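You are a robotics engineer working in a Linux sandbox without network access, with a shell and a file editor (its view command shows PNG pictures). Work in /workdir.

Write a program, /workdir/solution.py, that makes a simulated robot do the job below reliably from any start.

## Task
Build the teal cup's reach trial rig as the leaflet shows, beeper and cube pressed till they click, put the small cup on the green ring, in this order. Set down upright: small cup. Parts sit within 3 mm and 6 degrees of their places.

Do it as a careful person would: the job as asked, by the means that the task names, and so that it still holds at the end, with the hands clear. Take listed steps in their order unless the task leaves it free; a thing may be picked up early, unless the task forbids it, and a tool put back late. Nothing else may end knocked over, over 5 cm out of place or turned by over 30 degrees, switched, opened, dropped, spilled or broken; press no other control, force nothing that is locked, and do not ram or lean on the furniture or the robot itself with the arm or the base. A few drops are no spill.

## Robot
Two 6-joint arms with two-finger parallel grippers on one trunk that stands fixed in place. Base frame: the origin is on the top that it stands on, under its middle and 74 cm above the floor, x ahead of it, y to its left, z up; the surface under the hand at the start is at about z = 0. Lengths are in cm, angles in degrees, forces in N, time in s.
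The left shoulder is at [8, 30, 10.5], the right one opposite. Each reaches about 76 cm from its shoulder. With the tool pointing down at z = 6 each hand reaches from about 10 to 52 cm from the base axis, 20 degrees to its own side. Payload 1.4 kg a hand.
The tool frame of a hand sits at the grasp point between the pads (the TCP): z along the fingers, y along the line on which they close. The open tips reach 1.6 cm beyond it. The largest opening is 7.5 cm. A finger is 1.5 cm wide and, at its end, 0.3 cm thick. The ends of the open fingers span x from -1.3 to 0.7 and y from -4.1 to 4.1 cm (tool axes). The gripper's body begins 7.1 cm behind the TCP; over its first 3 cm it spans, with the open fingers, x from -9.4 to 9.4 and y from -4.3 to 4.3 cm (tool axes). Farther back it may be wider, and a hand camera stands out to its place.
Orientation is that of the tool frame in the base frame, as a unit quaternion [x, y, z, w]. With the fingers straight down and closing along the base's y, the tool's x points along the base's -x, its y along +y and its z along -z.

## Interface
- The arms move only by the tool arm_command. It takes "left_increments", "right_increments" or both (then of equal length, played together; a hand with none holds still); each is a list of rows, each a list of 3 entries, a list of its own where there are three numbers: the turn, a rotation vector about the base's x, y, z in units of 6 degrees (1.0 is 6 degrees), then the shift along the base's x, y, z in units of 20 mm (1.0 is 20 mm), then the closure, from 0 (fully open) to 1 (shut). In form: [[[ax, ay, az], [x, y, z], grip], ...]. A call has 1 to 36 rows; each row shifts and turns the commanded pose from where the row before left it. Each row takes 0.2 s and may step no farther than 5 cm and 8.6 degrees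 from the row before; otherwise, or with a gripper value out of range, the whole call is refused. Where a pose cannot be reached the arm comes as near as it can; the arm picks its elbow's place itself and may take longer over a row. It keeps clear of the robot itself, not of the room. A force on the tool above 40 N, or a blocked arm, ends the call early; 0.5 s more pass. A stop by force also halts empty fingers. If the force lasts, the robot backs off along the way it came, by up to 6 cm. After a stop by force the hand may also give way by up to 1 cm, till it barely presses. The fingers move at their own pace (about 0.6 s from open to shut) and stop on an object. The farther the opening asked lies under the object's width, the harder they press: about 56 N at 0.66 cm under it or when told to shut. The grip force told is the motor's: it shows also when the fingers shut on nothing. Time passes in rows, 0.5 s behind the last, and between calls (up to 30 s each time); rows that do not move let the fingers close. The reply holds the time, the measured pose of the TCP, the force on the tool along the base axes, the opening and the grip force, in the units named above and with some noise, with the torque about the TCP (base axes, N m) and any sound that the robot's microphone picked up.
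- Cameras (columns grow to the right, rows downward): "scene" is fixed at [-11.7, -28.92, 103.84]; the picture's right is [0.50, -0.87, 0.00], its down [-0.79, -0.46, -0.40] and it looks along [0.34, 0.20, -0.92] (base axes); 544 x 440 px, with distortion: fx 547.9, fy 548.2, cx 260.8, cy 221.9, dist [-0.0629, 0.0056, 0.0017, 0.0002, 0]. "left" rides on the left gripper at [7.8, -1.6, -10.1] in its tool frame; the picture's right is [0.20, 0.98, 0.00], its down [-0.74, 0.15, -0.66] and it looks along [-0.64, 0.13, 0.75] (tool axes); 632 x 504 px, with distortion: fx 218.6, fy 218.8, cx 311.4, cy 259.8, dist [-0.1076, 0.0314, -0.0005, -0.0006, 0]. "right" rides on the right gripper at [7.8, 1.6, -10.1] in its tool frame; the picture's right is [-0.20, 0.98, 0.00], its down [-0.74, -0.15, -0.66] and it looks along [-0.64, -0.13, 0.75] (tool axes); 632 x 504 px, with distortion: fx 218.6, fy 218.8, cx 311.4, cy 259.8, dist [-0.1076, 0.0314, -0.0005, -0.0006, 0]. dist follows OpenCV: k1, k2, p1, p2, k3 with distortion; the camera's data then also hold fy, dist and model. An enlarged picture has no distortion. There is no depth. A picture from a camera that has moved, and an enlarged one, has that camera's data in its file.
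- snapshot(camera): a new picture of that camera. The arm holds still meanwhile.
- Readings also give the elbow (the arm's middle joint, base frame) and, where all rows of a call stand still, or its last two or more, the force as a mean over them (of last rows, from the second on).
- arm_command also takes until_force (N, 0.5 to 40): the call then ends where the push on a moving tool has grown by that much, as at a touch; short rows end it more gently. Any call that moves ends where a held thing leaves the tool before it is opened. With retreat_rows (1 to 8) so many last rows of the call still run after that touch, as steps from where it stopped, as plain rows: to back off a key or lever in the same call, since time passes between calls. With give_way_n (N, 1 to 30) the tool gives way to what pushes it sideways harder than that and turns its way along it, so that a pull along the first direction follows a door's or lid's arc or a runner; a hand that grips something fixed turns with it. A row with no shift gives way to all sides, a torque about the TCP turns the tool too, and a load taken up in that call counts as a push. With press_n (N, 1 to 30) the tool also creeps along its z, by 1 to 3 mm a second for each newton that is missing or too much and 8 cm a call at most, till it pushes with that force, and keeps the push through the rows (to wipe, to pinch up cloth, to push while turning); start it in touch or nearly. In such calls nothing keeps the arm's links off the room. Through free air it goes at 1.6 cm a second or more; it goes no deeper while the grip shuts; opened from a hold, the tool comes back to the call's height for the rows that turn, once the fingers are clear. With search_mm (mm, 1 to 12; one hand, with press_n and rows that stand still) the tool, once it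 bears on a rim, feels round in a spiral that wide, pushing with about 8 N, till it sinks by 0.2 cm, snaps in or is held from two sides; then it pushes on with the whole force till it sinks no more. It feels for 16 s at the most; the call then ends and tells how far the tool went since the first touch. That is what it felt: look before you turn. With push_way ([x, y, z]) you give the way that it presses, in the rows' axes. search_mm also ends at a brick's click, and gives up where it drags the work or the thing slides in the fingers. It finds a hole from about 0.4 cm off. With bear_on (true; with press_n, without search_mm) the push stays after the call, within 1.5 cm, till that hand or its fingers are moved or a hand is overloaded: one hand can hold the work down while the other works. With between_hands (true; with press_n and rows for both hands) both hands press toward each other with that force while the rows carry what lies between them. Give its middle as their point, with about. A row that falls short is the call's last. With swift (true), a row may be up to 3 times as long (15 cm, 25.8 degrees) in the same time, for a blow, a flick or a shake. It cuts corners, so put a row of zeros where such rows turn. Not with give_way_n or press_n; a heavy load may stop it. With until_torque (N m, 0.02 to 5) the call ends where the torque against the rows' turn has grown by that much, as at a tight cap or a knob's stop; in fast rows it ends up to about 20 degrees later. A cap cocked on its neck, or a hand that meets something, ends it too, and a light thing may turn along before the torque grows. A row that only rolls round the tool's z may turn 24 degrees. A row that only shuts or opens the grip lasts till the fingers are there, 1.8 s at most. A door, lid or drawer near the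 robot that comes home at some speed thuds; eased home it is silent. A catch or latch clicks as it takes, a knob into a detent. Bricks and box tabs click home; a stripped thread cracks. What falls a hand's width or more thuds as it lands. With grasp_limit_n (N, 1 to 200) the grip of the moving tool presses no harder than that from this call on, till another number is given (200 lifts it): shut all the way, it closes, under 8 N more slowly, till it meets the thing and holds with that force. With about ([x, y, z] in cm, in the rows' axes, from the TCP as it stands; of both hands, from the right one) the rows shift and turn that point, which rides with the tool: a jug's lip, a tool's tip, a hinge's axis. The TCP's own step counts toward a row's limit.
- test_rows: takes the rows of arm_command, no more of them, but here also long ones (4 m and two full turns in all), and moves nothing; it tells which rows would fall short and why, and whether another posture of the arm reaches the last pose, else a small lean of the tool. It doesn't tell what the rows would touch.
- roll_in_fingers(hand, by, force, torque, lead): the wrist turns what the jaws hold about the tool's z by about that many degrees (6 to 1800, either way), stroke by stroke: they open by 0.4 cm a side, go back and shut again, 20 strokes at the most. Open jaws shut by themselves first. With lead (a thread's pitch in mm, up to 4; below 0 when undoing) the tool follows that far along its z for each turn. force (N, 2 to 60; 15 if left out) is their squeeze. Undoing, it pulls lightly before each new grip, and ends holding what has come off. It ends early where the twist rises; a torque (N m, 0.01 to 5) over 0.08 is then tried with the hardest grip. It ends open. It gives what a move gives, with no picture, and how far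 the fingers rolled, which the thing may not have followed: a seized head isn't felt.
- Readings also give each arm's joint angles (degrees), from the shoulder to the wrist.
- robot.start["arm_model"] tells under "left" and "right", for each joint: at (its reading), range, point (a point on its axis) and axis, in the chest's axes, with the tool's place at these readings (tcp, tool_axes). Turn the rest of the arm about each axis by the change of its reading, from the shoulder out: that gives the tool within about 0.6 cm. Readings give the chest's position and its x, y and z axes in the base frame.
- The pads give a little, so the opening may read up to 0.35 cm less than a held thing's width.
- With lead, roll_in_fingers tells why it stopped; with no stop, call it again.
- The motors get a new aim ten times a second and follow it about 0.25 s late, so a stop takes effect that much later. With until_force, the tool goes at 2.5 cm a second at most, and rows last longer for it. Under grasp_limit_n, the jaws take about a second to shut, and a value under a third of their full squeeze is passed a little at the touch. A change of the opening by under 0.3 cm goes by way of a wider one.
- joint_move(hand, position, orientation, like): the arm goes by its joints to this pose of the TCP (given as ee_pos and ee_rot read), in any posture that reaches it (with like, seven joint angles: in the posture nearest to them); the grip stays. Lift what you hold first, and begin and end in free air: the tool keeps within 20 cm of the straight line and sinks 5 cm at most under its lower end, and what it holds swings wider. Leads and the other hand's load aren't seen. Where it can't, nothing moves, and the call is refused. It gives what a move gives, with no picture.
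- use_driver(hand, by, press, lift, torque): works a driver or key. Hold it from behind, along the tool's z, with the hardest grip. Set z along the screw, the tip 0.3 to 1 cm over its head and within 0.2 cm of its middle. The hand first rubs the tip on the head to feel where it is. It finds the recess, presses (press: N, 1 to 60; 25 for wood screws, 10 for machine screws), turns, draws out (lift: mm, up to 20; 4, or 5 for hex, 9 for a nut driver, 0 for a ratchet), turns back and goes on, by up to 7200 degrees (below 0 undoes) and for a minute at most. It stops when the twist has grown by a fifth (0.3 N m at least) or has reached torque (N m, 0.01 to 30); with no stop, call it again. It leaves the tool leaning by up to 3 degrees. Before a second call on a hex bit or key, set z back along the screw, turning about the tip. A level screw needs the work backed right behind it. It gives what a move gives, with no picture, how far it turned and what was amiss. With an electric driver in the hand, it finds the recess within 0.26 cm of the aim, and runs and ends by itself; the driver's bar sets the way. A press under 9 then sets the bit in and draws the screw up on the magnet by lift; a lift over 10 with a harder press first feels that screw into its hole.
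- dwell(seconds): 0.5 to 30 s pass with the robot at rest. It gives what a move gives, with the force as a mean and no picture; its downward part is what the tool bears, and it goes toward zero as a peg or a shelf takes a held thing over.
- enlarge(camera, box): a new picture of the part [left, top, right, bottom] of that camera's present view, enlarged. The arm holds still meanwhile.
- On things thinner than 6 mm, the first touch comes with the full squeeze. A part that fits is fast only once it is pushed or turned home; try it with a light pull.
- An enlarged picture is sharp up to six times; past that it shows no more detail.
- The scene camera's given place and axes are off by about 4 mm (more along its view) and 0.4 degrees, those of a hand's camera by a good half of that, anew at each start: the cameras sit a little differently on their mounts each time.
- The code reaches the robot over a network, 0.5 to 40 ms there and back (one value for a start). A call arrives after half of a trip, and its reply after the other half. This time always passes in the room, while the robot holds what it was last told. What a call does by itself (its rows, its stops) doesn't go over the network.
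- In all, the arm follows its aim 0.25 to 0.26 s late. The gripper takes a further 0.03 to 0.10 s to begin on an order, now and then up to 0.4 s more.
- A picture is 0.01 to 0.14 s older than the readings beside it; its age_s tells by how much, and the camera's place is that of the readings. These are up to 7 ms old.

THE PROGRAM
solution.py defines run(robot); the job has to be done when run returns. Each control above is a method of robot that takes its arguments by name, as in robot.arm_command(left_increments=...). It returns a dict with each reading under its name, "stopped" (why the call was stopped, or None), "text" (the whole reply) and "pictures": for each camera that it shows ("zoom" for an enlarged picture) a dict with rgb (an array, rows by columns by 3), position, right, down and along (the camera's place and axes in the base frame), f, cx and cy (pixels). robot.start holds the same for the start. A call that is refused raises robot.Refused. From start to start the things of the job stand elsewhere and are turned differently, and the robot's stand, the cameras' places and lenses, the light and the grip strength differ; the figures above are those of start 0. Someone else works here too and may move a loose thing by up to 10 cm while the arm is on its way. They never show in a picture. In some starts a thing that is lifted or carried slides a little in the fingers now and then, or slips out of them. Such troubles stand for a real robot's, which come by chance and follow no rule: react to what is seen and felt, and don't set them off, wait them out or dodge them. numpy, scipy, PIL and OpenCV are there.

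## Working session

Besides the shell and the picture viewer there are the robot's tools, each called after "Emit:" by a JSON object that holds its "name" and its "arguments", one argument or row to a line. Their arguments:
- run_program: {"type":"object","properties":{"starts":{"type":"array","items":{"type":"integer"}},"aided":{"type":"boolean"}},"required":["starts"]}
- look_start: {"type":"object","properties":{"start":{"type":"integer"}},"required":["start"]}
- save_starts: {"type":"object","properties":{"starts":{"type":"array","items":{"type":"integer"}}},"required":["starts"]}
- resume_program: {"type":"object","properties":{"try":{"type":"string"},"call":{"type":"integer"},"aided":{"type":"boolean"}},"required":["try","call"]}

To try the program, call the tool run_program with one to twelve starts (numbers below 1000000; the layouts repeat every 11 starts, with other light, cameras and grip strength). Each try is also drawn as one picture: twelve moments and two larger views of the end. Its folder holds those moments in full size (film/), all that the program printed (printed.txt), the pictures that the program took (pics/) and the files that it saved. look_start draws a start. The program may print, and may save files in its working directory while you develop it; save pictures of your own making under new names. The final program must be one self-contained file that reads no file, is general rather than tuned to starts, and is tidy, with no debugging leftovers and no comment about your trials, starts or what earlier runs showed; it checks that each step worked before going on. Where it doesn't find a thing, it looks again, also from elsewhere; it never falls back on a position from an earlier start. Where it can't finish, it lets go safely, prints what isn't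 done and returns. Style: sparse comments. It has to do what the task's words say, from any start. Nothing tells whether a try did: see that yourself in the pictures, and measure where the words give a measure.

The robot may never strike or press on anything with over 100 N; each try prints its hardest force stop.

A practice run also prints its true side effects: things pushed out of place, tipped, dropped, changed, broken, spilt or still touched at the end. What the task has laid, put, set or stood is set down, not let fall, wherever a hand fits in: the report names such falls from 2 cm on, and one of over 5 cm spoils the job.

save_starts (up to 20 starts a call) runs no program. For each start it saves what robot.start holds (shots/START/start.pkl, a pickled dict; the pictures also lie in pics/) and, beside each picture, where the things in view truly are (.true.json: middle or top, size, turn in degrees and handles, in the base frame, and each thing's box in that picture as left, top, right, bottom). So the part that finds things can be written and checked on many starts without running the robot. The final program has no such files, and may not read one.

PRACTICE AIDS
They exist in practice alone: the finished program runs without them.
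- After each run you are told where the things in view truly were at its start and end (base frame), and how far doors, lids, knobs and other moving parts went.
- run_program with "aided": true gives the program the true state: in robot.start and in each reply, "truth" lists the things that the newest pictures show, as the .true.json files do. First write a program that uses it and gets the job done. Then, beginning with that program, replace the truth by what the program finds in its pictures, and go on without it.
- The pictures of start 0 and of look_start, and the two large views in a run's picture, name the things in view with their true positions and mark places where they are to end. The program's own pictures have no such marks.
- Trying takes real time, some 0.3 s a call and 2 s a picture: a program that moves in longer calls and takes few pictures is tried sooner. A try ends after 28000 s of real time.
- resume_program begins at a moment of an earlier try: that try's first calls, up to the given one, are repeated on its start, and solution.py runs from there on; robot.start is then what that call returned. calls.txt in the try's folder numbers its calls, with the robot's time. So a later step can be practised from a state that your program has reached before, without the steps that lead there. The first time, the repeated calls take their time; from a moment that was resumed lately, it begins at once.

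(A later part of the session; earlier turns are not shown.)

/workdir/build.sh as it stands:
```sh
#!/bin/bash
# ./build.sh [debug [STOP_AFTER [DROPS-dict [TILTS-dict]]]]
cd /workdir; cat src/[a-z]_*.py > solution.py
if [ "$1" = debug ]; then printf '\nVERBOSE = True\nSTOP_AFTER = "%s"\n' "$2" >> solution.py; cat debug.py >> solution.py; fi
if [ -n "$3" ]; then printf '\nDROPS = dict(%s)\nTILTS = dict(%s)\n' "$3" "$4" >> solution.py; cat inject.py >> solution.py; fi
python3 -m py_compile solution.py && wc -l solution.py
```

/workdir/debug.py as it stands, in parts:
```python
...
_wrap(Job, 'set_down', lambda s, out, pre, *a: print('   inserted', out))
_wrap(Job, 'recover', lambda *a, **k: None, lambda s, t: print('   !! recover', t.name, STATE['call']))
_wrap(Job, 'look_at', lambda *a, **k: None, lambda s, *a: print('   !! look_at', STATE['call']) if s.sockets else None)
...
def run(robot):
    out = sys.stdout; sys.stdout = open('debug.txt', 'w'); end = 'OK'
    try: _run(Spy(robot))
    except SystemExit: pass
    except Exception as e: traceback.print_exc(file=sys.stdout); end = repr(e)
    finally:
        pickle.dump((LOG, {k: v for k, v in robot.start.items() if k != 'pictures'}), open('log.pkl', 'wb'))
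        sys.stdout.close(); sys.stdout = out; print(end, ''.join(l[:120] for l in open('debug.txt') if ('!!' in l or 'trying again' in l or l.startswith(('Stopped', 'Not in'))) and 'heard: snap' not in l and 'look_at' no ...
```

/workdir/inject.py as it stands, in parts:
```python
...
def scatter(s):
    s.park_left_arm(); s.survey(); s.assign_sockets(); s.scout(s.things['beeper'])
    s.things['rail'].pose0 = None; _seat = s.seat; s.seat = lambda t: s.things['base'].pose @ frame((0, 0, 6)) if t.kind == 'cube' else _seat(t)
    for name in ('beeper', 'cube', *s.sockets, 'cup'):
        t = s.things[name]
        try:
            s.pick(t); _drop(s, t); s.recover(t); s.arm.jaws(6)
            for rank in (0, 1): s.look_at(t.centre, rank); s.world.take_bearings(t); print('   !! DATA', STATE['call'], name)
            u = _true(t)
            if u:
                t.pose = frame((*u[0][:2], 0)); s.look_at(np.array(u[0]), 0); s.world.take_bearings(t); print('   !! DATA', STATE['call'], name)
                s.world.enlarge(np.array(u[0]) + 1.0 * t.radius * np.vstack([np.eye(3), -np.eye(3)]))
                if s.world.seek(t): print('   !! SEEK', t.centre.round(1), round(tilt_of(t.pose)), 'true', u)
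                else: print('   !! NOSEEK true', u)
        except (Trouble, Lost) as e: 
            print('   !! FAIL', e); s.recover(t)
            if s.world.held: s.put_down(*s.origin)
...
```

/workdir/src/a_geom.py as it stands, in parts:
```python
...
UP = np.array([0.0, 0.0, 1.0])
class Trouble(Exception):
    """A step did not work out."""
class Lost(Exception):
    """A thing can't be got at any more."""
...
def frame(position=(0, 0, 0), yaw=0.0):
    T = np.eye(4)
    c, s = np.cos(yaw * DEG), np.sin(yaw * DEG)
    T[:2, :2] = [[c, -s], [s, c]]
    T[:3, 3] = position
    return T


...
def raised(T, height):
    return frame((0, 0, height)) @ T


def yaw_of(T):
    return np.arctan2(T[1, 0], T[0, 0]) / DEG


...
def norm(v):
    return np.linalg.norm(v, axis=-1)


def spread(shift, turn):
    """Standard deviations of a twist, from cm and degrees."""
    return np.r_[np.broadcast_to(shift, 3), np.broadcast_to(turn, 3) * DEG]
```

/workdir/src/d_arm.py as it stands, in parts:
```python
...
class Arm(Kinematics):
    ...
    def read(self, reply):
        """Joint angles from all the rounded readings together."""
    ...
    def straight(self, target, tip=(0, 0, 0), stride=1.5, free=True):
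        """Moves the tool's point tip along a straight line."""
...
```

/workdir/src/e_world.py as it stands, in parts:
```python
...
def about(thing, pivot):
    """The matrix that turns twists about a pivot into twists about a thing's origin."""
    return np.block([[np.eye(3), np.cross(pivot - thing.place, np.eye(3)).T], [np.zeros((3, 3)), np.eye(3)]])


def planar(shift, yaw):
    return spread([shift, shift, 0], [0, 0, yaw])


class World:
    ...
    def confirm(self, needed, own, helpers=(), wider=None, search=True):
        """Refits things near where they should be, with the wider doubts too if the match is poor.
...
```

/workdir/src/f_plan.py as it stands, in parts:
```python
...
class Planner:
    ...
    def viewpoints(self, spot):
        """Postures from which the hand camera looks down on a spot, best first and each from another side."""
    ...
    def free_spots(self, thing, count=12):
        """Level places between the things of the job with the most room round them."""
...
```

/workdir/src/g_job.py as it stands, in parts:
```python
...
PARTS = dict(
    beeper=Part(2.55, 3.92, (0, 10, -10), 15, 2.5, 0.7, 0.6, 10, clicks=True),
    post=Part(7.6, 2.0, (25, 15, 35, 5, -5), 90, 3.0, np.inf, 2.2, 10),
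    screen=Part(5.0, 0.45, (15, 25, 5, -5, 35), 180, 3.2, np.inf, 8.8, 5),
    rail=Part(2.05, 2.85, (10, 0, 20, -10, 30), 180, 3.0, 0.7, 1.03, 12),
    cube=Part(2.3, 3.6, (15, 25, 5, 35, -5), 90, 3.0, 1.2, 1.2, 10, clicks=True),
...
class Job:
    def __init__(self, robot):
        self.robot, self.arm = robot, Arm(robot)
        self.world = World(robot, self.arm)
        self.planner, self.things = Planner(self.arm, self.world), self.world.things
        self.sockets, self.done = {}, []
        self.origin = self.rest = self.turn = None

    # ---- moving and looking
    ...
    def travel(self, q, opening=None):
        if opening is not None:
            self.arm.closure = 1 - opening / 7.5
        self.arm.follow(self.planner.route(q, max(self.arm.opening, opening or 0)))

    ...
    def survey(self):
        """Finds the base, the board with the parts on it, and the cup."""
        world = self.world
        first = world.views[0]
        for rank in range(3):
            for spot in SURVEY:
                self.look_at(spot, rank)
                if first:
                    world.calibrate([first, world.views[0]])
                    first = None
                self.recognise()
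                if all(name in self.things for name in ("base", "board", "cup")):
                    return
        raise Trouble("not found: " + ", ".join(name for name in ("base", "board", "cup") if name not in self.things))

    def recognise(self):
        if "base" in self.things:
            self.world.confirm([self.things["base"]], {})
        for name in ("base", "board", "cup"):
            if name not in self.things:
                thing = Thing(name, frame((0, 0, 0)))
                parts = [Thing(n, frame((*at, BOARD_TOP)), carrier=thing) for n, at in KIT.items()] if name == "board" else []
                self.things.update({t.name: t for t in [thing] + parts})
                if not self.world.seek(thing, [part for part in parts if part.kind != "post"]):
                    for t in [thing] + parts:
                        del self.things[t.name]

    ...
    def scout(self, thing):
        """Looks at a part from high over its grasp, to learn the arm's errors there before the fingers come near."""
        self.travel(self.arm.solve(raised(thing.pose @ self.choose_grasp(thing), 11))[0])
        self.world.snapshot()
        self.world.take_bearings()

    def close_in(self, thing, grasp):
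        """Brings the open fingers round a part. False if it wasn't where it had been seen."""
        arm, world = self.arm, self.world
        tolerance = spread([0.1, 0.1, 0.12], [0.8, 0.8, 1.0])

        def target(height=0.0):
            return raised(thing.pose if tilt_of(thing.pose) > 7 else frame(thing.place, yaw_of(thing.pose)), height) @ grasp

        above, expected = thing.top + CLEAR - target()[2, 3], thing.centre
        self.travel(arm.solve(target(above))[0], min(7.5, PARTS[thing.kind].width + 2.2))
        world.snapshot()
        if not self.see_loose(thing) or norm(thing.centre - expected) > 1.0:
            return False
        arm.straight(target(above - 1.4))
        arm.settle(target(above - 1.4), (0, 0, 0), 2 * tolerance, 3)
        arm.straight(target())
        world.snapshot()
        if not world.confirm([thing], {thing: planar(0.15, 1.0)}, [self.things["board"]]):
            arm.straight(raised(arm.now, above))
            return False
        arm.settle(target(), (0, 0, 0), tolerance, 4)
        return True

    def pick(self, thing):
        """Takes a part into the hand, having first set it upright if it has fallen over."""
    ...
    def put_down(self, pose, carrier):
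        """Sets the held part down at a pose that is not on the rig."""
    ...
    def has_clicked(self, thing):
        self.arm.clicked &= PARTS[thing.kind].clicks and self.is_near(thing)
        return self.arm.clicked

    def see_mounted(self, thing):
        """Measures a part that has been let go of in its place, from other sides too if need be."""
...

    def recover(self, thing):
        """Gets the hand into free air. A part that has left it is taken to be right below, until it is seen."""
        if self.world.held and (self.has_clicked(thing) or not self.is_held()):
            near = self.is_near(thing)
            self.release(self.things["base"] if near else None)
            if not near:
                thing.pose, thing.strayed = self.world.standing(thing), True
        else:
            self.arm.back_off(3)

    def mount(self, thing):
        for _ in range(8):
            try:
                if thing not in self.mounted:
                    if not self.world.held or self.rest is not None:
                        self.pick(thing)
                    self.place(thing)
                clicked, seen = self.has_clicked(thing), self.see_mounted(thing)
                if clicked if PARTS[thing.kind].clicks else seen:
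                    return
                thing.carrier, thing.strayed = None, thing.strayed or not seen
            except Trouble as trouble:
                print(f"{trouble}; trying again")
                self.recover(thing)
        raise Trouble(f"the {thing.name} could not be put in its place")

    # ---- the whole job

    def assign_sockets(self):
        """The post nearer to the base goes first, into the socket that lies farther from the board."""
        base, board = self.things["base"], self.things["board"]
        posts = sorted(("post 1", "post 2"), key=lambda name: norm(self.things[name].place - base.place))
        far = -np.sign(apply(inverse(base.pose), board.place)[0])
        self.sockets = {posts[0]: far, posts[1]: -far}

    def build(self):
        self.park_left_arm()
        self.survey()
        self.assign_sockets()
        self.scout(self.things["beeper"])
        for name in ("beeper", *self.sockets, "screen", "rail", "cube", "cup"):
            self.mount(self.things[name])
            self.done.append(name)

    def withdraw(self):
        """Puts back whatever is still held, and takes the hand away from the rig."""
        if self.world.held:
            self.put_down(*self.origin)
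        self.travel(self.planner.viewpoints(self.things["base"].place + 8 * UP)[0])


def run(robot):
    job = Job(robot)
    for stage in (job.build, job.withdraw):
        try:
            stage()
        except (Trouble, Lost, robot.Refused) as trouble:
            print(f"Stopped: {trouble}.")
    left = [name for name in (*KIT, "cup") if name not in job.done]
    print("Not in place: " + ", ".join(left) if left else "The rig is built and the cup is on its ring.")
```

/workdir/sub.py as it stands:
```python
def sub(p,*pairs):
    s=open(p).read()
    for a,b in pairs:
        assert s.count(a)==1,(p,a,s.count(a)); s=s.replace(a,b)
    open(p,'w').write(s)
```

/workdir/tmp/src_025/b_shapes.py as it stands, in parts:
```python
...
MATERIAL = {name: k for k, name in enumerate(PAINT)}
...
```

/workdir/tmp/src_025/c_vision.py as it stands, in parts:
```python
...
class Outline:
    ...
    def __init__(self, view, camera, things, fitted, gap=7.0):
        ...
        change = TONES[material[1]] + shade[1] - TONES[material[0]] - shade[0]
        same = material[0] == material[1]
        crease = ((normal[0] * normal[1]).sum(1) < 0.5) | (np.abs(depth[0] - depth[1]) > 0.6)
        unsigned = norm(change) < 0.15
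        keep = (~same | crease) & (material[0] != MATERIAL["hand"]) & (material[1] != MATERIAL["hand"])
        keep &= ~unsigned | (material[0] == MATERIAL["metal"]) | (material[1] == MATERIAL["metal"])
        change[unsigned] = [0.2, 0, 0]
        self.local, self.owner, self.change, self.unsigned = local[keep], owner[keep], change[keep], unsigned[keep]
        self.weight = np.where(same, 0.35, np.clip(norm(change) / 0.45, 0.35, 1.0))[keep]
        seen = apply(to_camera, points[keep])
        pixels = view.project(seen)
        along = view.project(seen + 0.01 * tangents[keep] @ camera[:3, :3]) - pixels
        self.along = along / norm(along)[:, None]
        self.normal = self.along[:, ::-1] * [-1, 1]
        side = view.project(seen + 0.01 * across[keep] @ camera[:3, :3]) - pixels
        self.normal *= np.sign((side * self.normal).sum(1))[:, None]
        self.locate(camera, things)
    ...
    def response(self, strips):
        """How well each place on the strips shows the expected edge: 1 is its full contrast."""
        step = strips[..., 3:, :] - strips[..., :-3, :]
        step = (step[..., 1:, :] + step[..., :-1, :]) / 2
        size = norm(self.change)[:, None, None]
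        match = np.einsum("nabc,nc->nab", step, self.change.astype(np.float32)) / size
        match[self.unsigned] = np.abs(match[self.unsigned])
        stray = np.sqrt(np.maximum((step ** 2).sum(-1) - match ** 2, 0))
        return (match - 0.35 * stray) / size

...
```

```bash
cd /workdir; python3 - <<'EOF'
from sub import sub
sub('src/c_vision.py',
('''        self.weight = np.where(same''','''        mirror = [(m == MATERIAL["metal"]) & (n[:, 2] < 0.5) for m, n in zip(material, normal)]
        self.dimming = ((1.0 * mirror[0] - mirror[1]) * ~np.isin(material, [MATERIAL["slot"], MATERIAL["dark"]]).any(0))[keep]
        self.weight = np.where(same'''),
('''        """How well each place on the strips shows the expected edge: 1 is its full contrast."""''',
'''        """How well each place on the strips shows the expected edge: 1 is its full contrast.

        Upright metal may mirror the table, and then it only dims it.
        """'''),
('''        return (match - 0.35 * stray) / size''','''        dimming = self.dimming[:, None, None]
        return np.maximum((match - 0.35 * stray) / size, np.where(dimming, dimming * step[..., 0] / 0.35, -1))'''))
sub('src/g_job.py',
('''        if not world.confirm([thing], {thing: planar(0.15, 1.0)}, [self.things["board"]]):''',
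'''        doubt = about(thing, thing.centre) * spread(0.2, 1.5) if thing.strayed else planar(0.15, 1.0)
        if not world.confirm([thing], {thing: doubt}, [self.things["board"]]):'''))
EOF
for s in 2 7 8; do echo "--- $s"; grep -E '!!|trying|Stopped' runs/027_start$s/debug.txt | grep -v 'look_at\|recover\|SCAN\|heard: snap\|left the fing' | awk '/DROP cube/{f=1} f' | cut -c1-125; done
```

```text
--- 2
   !! DROP cube 315 [ 23.7 -24.1   4.3] 48
   !! find cube
   !! EXAM 328 cube [ 22.2 -25.1   3.5] 81 True true ([21.9, -25.1, 3.5], -106.0, 81)
   !! RIGHT 37 > -28 at [25.  3.  1.] tilt 16
   !! EXAM 349 cube [25.   2.2  2.6] 0 False true ([23.5, 2.2, 2.6], -26.0, 0)
   !! DROP cup 392 [ 22.8 -24.1   5.5] 48
   !! EXAM 400 cup [ 26.1 -26.9   5.7] 8 True true ([25.6, -26.8, 5.9], -141.0, 8)
--- 7
   !! DROP cube 299 [ 28.2 -21.2   5. ] 59
   !! EXAM 310 cube [ 27.8 -19.4   2.6] 90 True true ([27.8, -18.9, 2.6], 142.0, 90)
   !! RIGHT -22 > 52 at [ 28. -14.   1.] tilt 16
   !! EXAM 329 cube [ 28.  -14.4   2.6] 0 False true ([28.1, -13.9, 2.6], 150.0, 0)
   !! DROP cup 368 [ 26.4 -57.6   3.3] 49
   !! find cup
   !! EXAM 378 cup [ 29.6 -59.6   3.4] 90 True true ([29.1, -59.2, 3.3], -128.0, 90)
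   !! RIGHT 38 > 38 at [ 28. -19.   4.] tilt 90
   !! EXAM 388 cup [ 29.5 -59.6   3.4] 90 True true ([29.1, -59.2, 3.3], -128.0, 90)
   !! RIGHT 38 > 38 at [ 28. -19.   4.] tilt 90
   !! EXAM 398 cup [ 29.5 -59.6   3.4] 90 True true ([29.1, -59.2, 3.3], -128.0, 90)
   !! RIGHT 38 > 38 at [ 28. -19.   4.] tilt 90
   !! EXAM 408 cup [ 29.5 -59.6   3.4] 90 True true ([29.1, -59.2, 3.3], -128.0, 90)
   !! RIGHT 38 > 38 at [ 28. -19.   4.] tilt 90
   !! EXAM 418 cup [ 29.4 -59.6   3.4] 90 True true ([29.1, -59.2, 3.3], -128.0, 90)
   !! RIGHT 38 > 38 at [ 28. -19.   4.] tilt 90
   !! EXAM 428 cup [ 29.4 -59.6   3.4] 90 True true ([29.1, -59.2, 3.3], -128.0, 90)
   !! RIGHT 38 > 38 at [ 28. -19.   4.] tilt 90
   !! EXAM 439 cup [ 29.4 -59.6   3.4] 90 True true ([29.1, -59.2, 3.3], -128.0, 90)
   !! RIGHT 38 > 38 at [ 28. -19.   4.] tilt 90
   !! EXAM 449 cup [ 29.4 -59.6   3.4] 90 True true ([29.1, -59.2, 3.3], -128.0, 90)
   !! RIGHT 38 > 38 at [ 28. -19.   4.] tilt 90
the cup could not be picked up; trying again
   !! EXAM 460 cup [ 29.4 -59.5   3.4] 90 True true ([29.1, -59.2, 3.3], -128.0, 90)
   !! RIGHT 38 > 38 at [ 28. -19.   4.] tilt 90
   !! EXAM 470 cup [ 29.4 -59.5   3.4] 90 True true ([29.1, -59.2, 3.3], -128.0, 90)
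   !! RIGHT 38 > 38 at [ 28. -19.   4.] tilt 90
   !! EXAM 480 cup [ 29.4 -59.5   3.4] 90 True true ([29.1, -59.2, 3.3], -128.0, 90)
   !! RIGHT 38 > 38 at [ 28. -19.   4.] tilt 90
   !! EXAM 490 cup [ 29.4 -59.5   3.4] 90 True true ([29.1, -59.2, 3.3], -128.0, 90)
   !! RIGHT 38 > 38 at [ 29. -20.   4.] tilt 90
   !! EXAM 500 cup [ 29.4 -59.5   3.4] 90 True true ([29.1, -59.2, 3.3], -128.0, 90)
   !! RIGHT 38 > 38 at [ 29. -20.   4.] tilt 90
   !! EXAM 511 cup [ 29.4 -59.5   3.4] 90 True true ([29.1, -59.2, 3.3], -128.0, 90)
   !! RIGHT 38 > 38 at [ 29. -20.   4.] tilt 90
   !! EXAM 521 cup [ 29.4 -59.5   3.4] 90 True true ([29.1, -59.2, 3.3], -128.0, 90)
   !! RIGHT 38 > 38 at [ 29. -20.   4.] tilt 90
   !! EXAM 532 cup [ 29.4 -59.5   3.4] 90 True true ([29.1, -59.2, 3.3], -128.0, 90)
   !! RIGHT 38 > 38 at [ 29. -20.   4.] tilt 90
the cup could not be picked up; trying again
   !! EXAM 543 cup [ 29.4 -59.5   3.4] 90 True true ([29.1, -59.2, 3.3], -128.0, 90)
   !! RIGHT 38 > 38 at [ 29. -20.   4.] tilt 90
   !! EXAM 554 cup [ 29.4 -59.5   3.4] 90 True true ([29.1, -59.2, 3.3], -128.0, 90)
   !! RIGHT 38 > 38 at [ 29. -20.   4.] tilt 90
   !! EXAM 564 cup [ 29.4 -59.5   3.4] 90 True true ([29.1, -59.2, 3.3], -128.0, 90)
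   !! RIGHT 38 > 38 at [ 29. -20.   4.] tilt 90
   !! EXAM 575 cup [ 29.4 -59.5   3.4] 90 True true ([29.1, -59.2, 3.3], -128.0, 90)
   !! RIGHT 38 > 38 at [ 29. -20.   4.] tilt 90
   !! EXAM 585 cup [ 29.4 -59.5   3.4] 90 True true ([29.1, -59.2, 3.3], -128.0, 90)
   !! RIGHT 38 > 38 at [ 29. -20.   4.] tilt 90
   !! EXAM 595 cup [ 29.4 -59.5   3.4] 90 True true ([29.1, -59.2, 3.3], -128.0, 90)
   !! RIGHT 38 > 38 at [ 29. -20.   4.] tilt 90
   !! EXAM 605 cup [ 29.4 -59.5   3.4] 90 True true ([29.1, -59.2, 3.3], -128.0, 90)
   !! RIGHT 38 > 38 at [ 29. -20.   4.] tilt 90
   !! EXAM 615 cup [ 29.4 -59.5   3.4] 90 True true ([29.1, -59.2, 3.3], -128.0, 90)
   !! RIGHT 38 > 38 at [ 29. -20.   4.] tilt 90
the cup could not be picked up; trying again
   !! EXAM 626 cup [ 29.4 -59.5   3.4] 90 True true ([29.1, -59.2, 3.3], -128.0, 90)
   !! RIGHT 38 > 38 at [ 29. -20.   4.] tilt 90
the arm was held up (it fell short); trying again
   !! EXAM 635 cup [ 29.4 -59.5   3.4] 90 True true ([29.1, -59.2, 3.3], -128.0, 90)
   !! RIGHT 22 > 22 at [ 29. -20.   4.] tilt 90
   !! EXAM 655 cup [ 26.9 -15.7   4.1] 90 True true ([27.0, -15.2, 4.0], 30.0, 90)
   !! RIGHT -26 > 56 at [ 26. -16.   1.] tilt 8
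   !! EXAM 675 cup [ 25.5 -16.    4.8] 0 False true ([25.7, -15.5, 4.9], -108.0, 0)
--- 8
   !! DROP cube 498 [ 22.5 -25.6   4.4] 54
   !! find cube
   !! EXAM 511 cube [ 23.5 -18.9   1.8] 180 True true ([23.3, -18.5, 1.8], 77.0, 180)
   !! RIGHT 0 > 0 at [20. -8.  4.] tilt 180
   !! EXAM 531 cube [19.8 -8.2  2.6] 179 True true ([19.4, -7.8, 2.6], -29.0, 180)
   !! RIGHT 40 > -34 at [ 13. -55.   3.] tilt 106
   !! EXAM 554 cube [ 14.  -54.1   1.9] 91 True true ([14.1, -53.8, 1.8], 31.0, 90)
   !! RIGHT 39 > -36 at [ 14. -54.   0.] tilt 16
   !! EXAM 574 cube [ 14.1 -54.    1.8] 0 False true ([14.2, -53.6, 1.8], -152.0, 0)
   !! DROP cup 616 [ 24.6 -52.4   3.6] 56
   !! find cup
   !! EXAM 626 cup [ 27.4 -53.8   3.4] 90 True true ([27.6, -53.3, 3.3], -104.0, 90)
   !! RIGHT 6 > 6 at [ 14. -10.   4.] tilt 90
   !! EXAM 644 cup [17.9 -9.8  4.1] 90 True true ([17.5, -9.3, 4.1], -89.0, 90)
   !! RIGHT -34 > 40 at [ 19. -10.   2.] tilt 16
   !! SLID cup [  0.04  -0.02  -0.3    0.31 -10.31  -0.41]
   !! EXAM 659 cup [ 18.7 -10.2   4.1] 90 True true ([18.4, -9.8, 4.1], -89.0, 90)
   !! RIGHT -34 > 40 at [ 19. -10.   2.] tilt 16
   !! EXAM 681 cup [ 19.  -10.4   4.8] 0 False true ([18.7, -10.0, 4.9], 72.0, 0)
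```

```bash
cd /workdir; python3 - <<'EOF'
from sub import sub
sub('src/g_job.py',
('''        if not world.confirm([thing], {thing: doubt}, [self.things["board"]]):
            arm.straight(raised(arm.now, above))
            return False
''','''        if not world.confirm([thing], {thing: doubt}, [self.things["board"]]) and norm(thing.centre - self.doubted) > 0.5:
            self.doubted = thing.centre
            arm.straight(raised(arm.now, above))
            return False
'''),
('''        self.origin = self.rest = self.turn = None
''','''        self.origin = None              # pose and carrier of the held part before it was picked up
        self.rest = None                # where it is to be set down, if it is being righted
        self.turn = None                # how it is to be turned on its seat
        self.doubted = np.zeros(3)      # where a part was last unclear from close up, and was looked at again
'''),
('''        raise Trouble("not found: "''','''        raise Lost("not found: "'''),
('''    def mount(self, thing):
        for _ in range(8):
            try:
                if thing not in self.mounted:
                    if not self.world.held or self.rest is not None:
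                        self.pick(thing)
                    self.place(thing)
                clicked, seen = self.has_clicked(thing), self.see_mounted(thing)
                if clicked if PARTS[thing.kind].clicks else seen:
                    return
                thing.carrier, thing.strayed = None, thing.strayed or not seen
            except Trouble as trouble:
                print(f"{trouble}; trying again")
                self.recover(thing)
        raise Trouble(f"the {thing.name} could not be put in its place")

    # ---- the whole job
''','''    def mount(self, thing):
        if thing not in self.mounted:
            if not self.world.held or self.rest is not None:
                self.pick(thing)
            self.place(thing)
        clicked, seen = self.has_clicked(thing), self.see_mounted(thing)
        if not (clicked if PARTS[thing.kind].clicks else seen):
            thing.carrier, thing.strayed = None, thing.strayed or not seen
            raise Trouble(f"the {thing.name} is not home")

    # ---- the whole job

    def persist(self, step, *args, tries=8):
        for left in reversed(range(tries)):
            try:
                return step(*args)
            except Trouble as trouble:
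                self.recover()
                if not left:
                    raise
                print(f"Trying again: {trouble}.")
'''),
('''    def recover(self, thing):
        """Gets the hand into free air. A part that has left it is taken to be right below, until it is seen."""
        if self.world.held and''','''    def recover(self):
        """Gets the hand into free air. A part that has left it is taken to be right below, until it is seen."""
        thing = self.world.held
        if thing and'''),
('''        self.survey()
        self.assign_sockets()
        self.scout(self.things["beeper"])
''','''        self.persist(self.survey)
        self.assign_sockets()
        self.persist(self.scout, self.things["beeper"])
'''),
('''            self.mount(self.things[name])
''','''            self.persist(self.mount, self.things[name])
'''),
('''    def withdraw(self):
        """Puts back whatever is still held, and takes the hand away from the rig."""
        if self.world.held:
            self.put_down(*self.origin)
''','''    def withdraw(self):
        """Sets down whatever is still held, back where it came from if possible, and takes the hand away from the rig."""
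        thing = self.world.held
        if thing:
            place, spots = self.origin, self.planner.free_spots(thing)
            if spots:
                self.origin = frame(spots[0], yaw_of(thing.pose)), None
            self.put_down(*place)
'''),
('''    for stage in (job.build, job.withdraw):''','''    for stage in (job.build, partial(job.persist, job.withdraw, tries=3)):'''))
sub('debug.py',("lambda s, t: print('   !! recover', t.name, STATE['call'])","lambda s: print('   !! recover', STATE['call'])"),("'trying again' in l","'Trying again' in l"))
s=open('inject.py').read().replace('s.recover(t)','s.recover()'); open('inject.py','w').write(s)
EOF
sed -n '/    def release/,/^$/p;/    def recover/,/^$/p' src/g_job.py
```

```text
    def release(self, carrier):
        arm, thing = self.arm, self.world.held
        self.world.leave(carrier)
        arm.jaws(min(7.5, max(arm.opening, PARTS[thing.kind].width) + 1.4))
        arm.straight(raised(arm.now, thing.top + CLEAR - arm.now[2, 3]), stride=1.0)

    def recover(self):
        """Gets the hand into free air. A part that has left it is taken to be right below, until it is seen."""
        thing = self.world.held
        if thing and (self.has_clicked(thing) or not self.is_held()):
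            near = self.is_near(thing)
            self.release(self.things["base"] if near else None)
            if not near:
                thing.pose, thing.strayed = self.world.standing(thing), True
        else:
            self.arm.back_off(3)
```

```bash
cd /workdir; python3 - <<'EOF'
from sub import sub
sub('src/g_job.py',
('''        for left in reversed(range(tries)):
            try:
                return step(*args)
            except Trouble as trouble:
                self.recover()
                if not left:
                    raise
                print(f"Trying again: {trouble}.")
''','''        for _ in range(tries):
            try:
                if self.troubled:
                    self.recover()
                self.troubled = False
                return step(*args)
            except (Trouble, self.robot.Refused) as trouble:
                print(f"Setback: {trouble}.")
                self.troubled = True
        raise Lost("too many setbacks")
'''),
('''        self.sockets, self.done = {}, []''','''        self.sockets, self.done, self.troubled = {}, [], False'''),
('''        self.travel(self.planner.viewpoints(self.things["base"].place + 8 * UP)[0])''','''        if "base" in self.things:
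            self.travel(self.planner.viewpoints(self.things["base"].place + 8 * UP)[0])'''),
('''        except (Trouble, Lost, robot.Refused) as trouble:
            print(f"Stopped: {trouble}.")''','''        except (Lost, robot.Refused) as reason:
            print(f"Stopped: {reason}.")'''))
sub('debug.py',("'Trying again' in l","'Setback' in l"))
EOF
./build.sh debug none; rm -rf tmp/src_028; cp -r src tmp/src_028
```

```text
1900 solution.py
```

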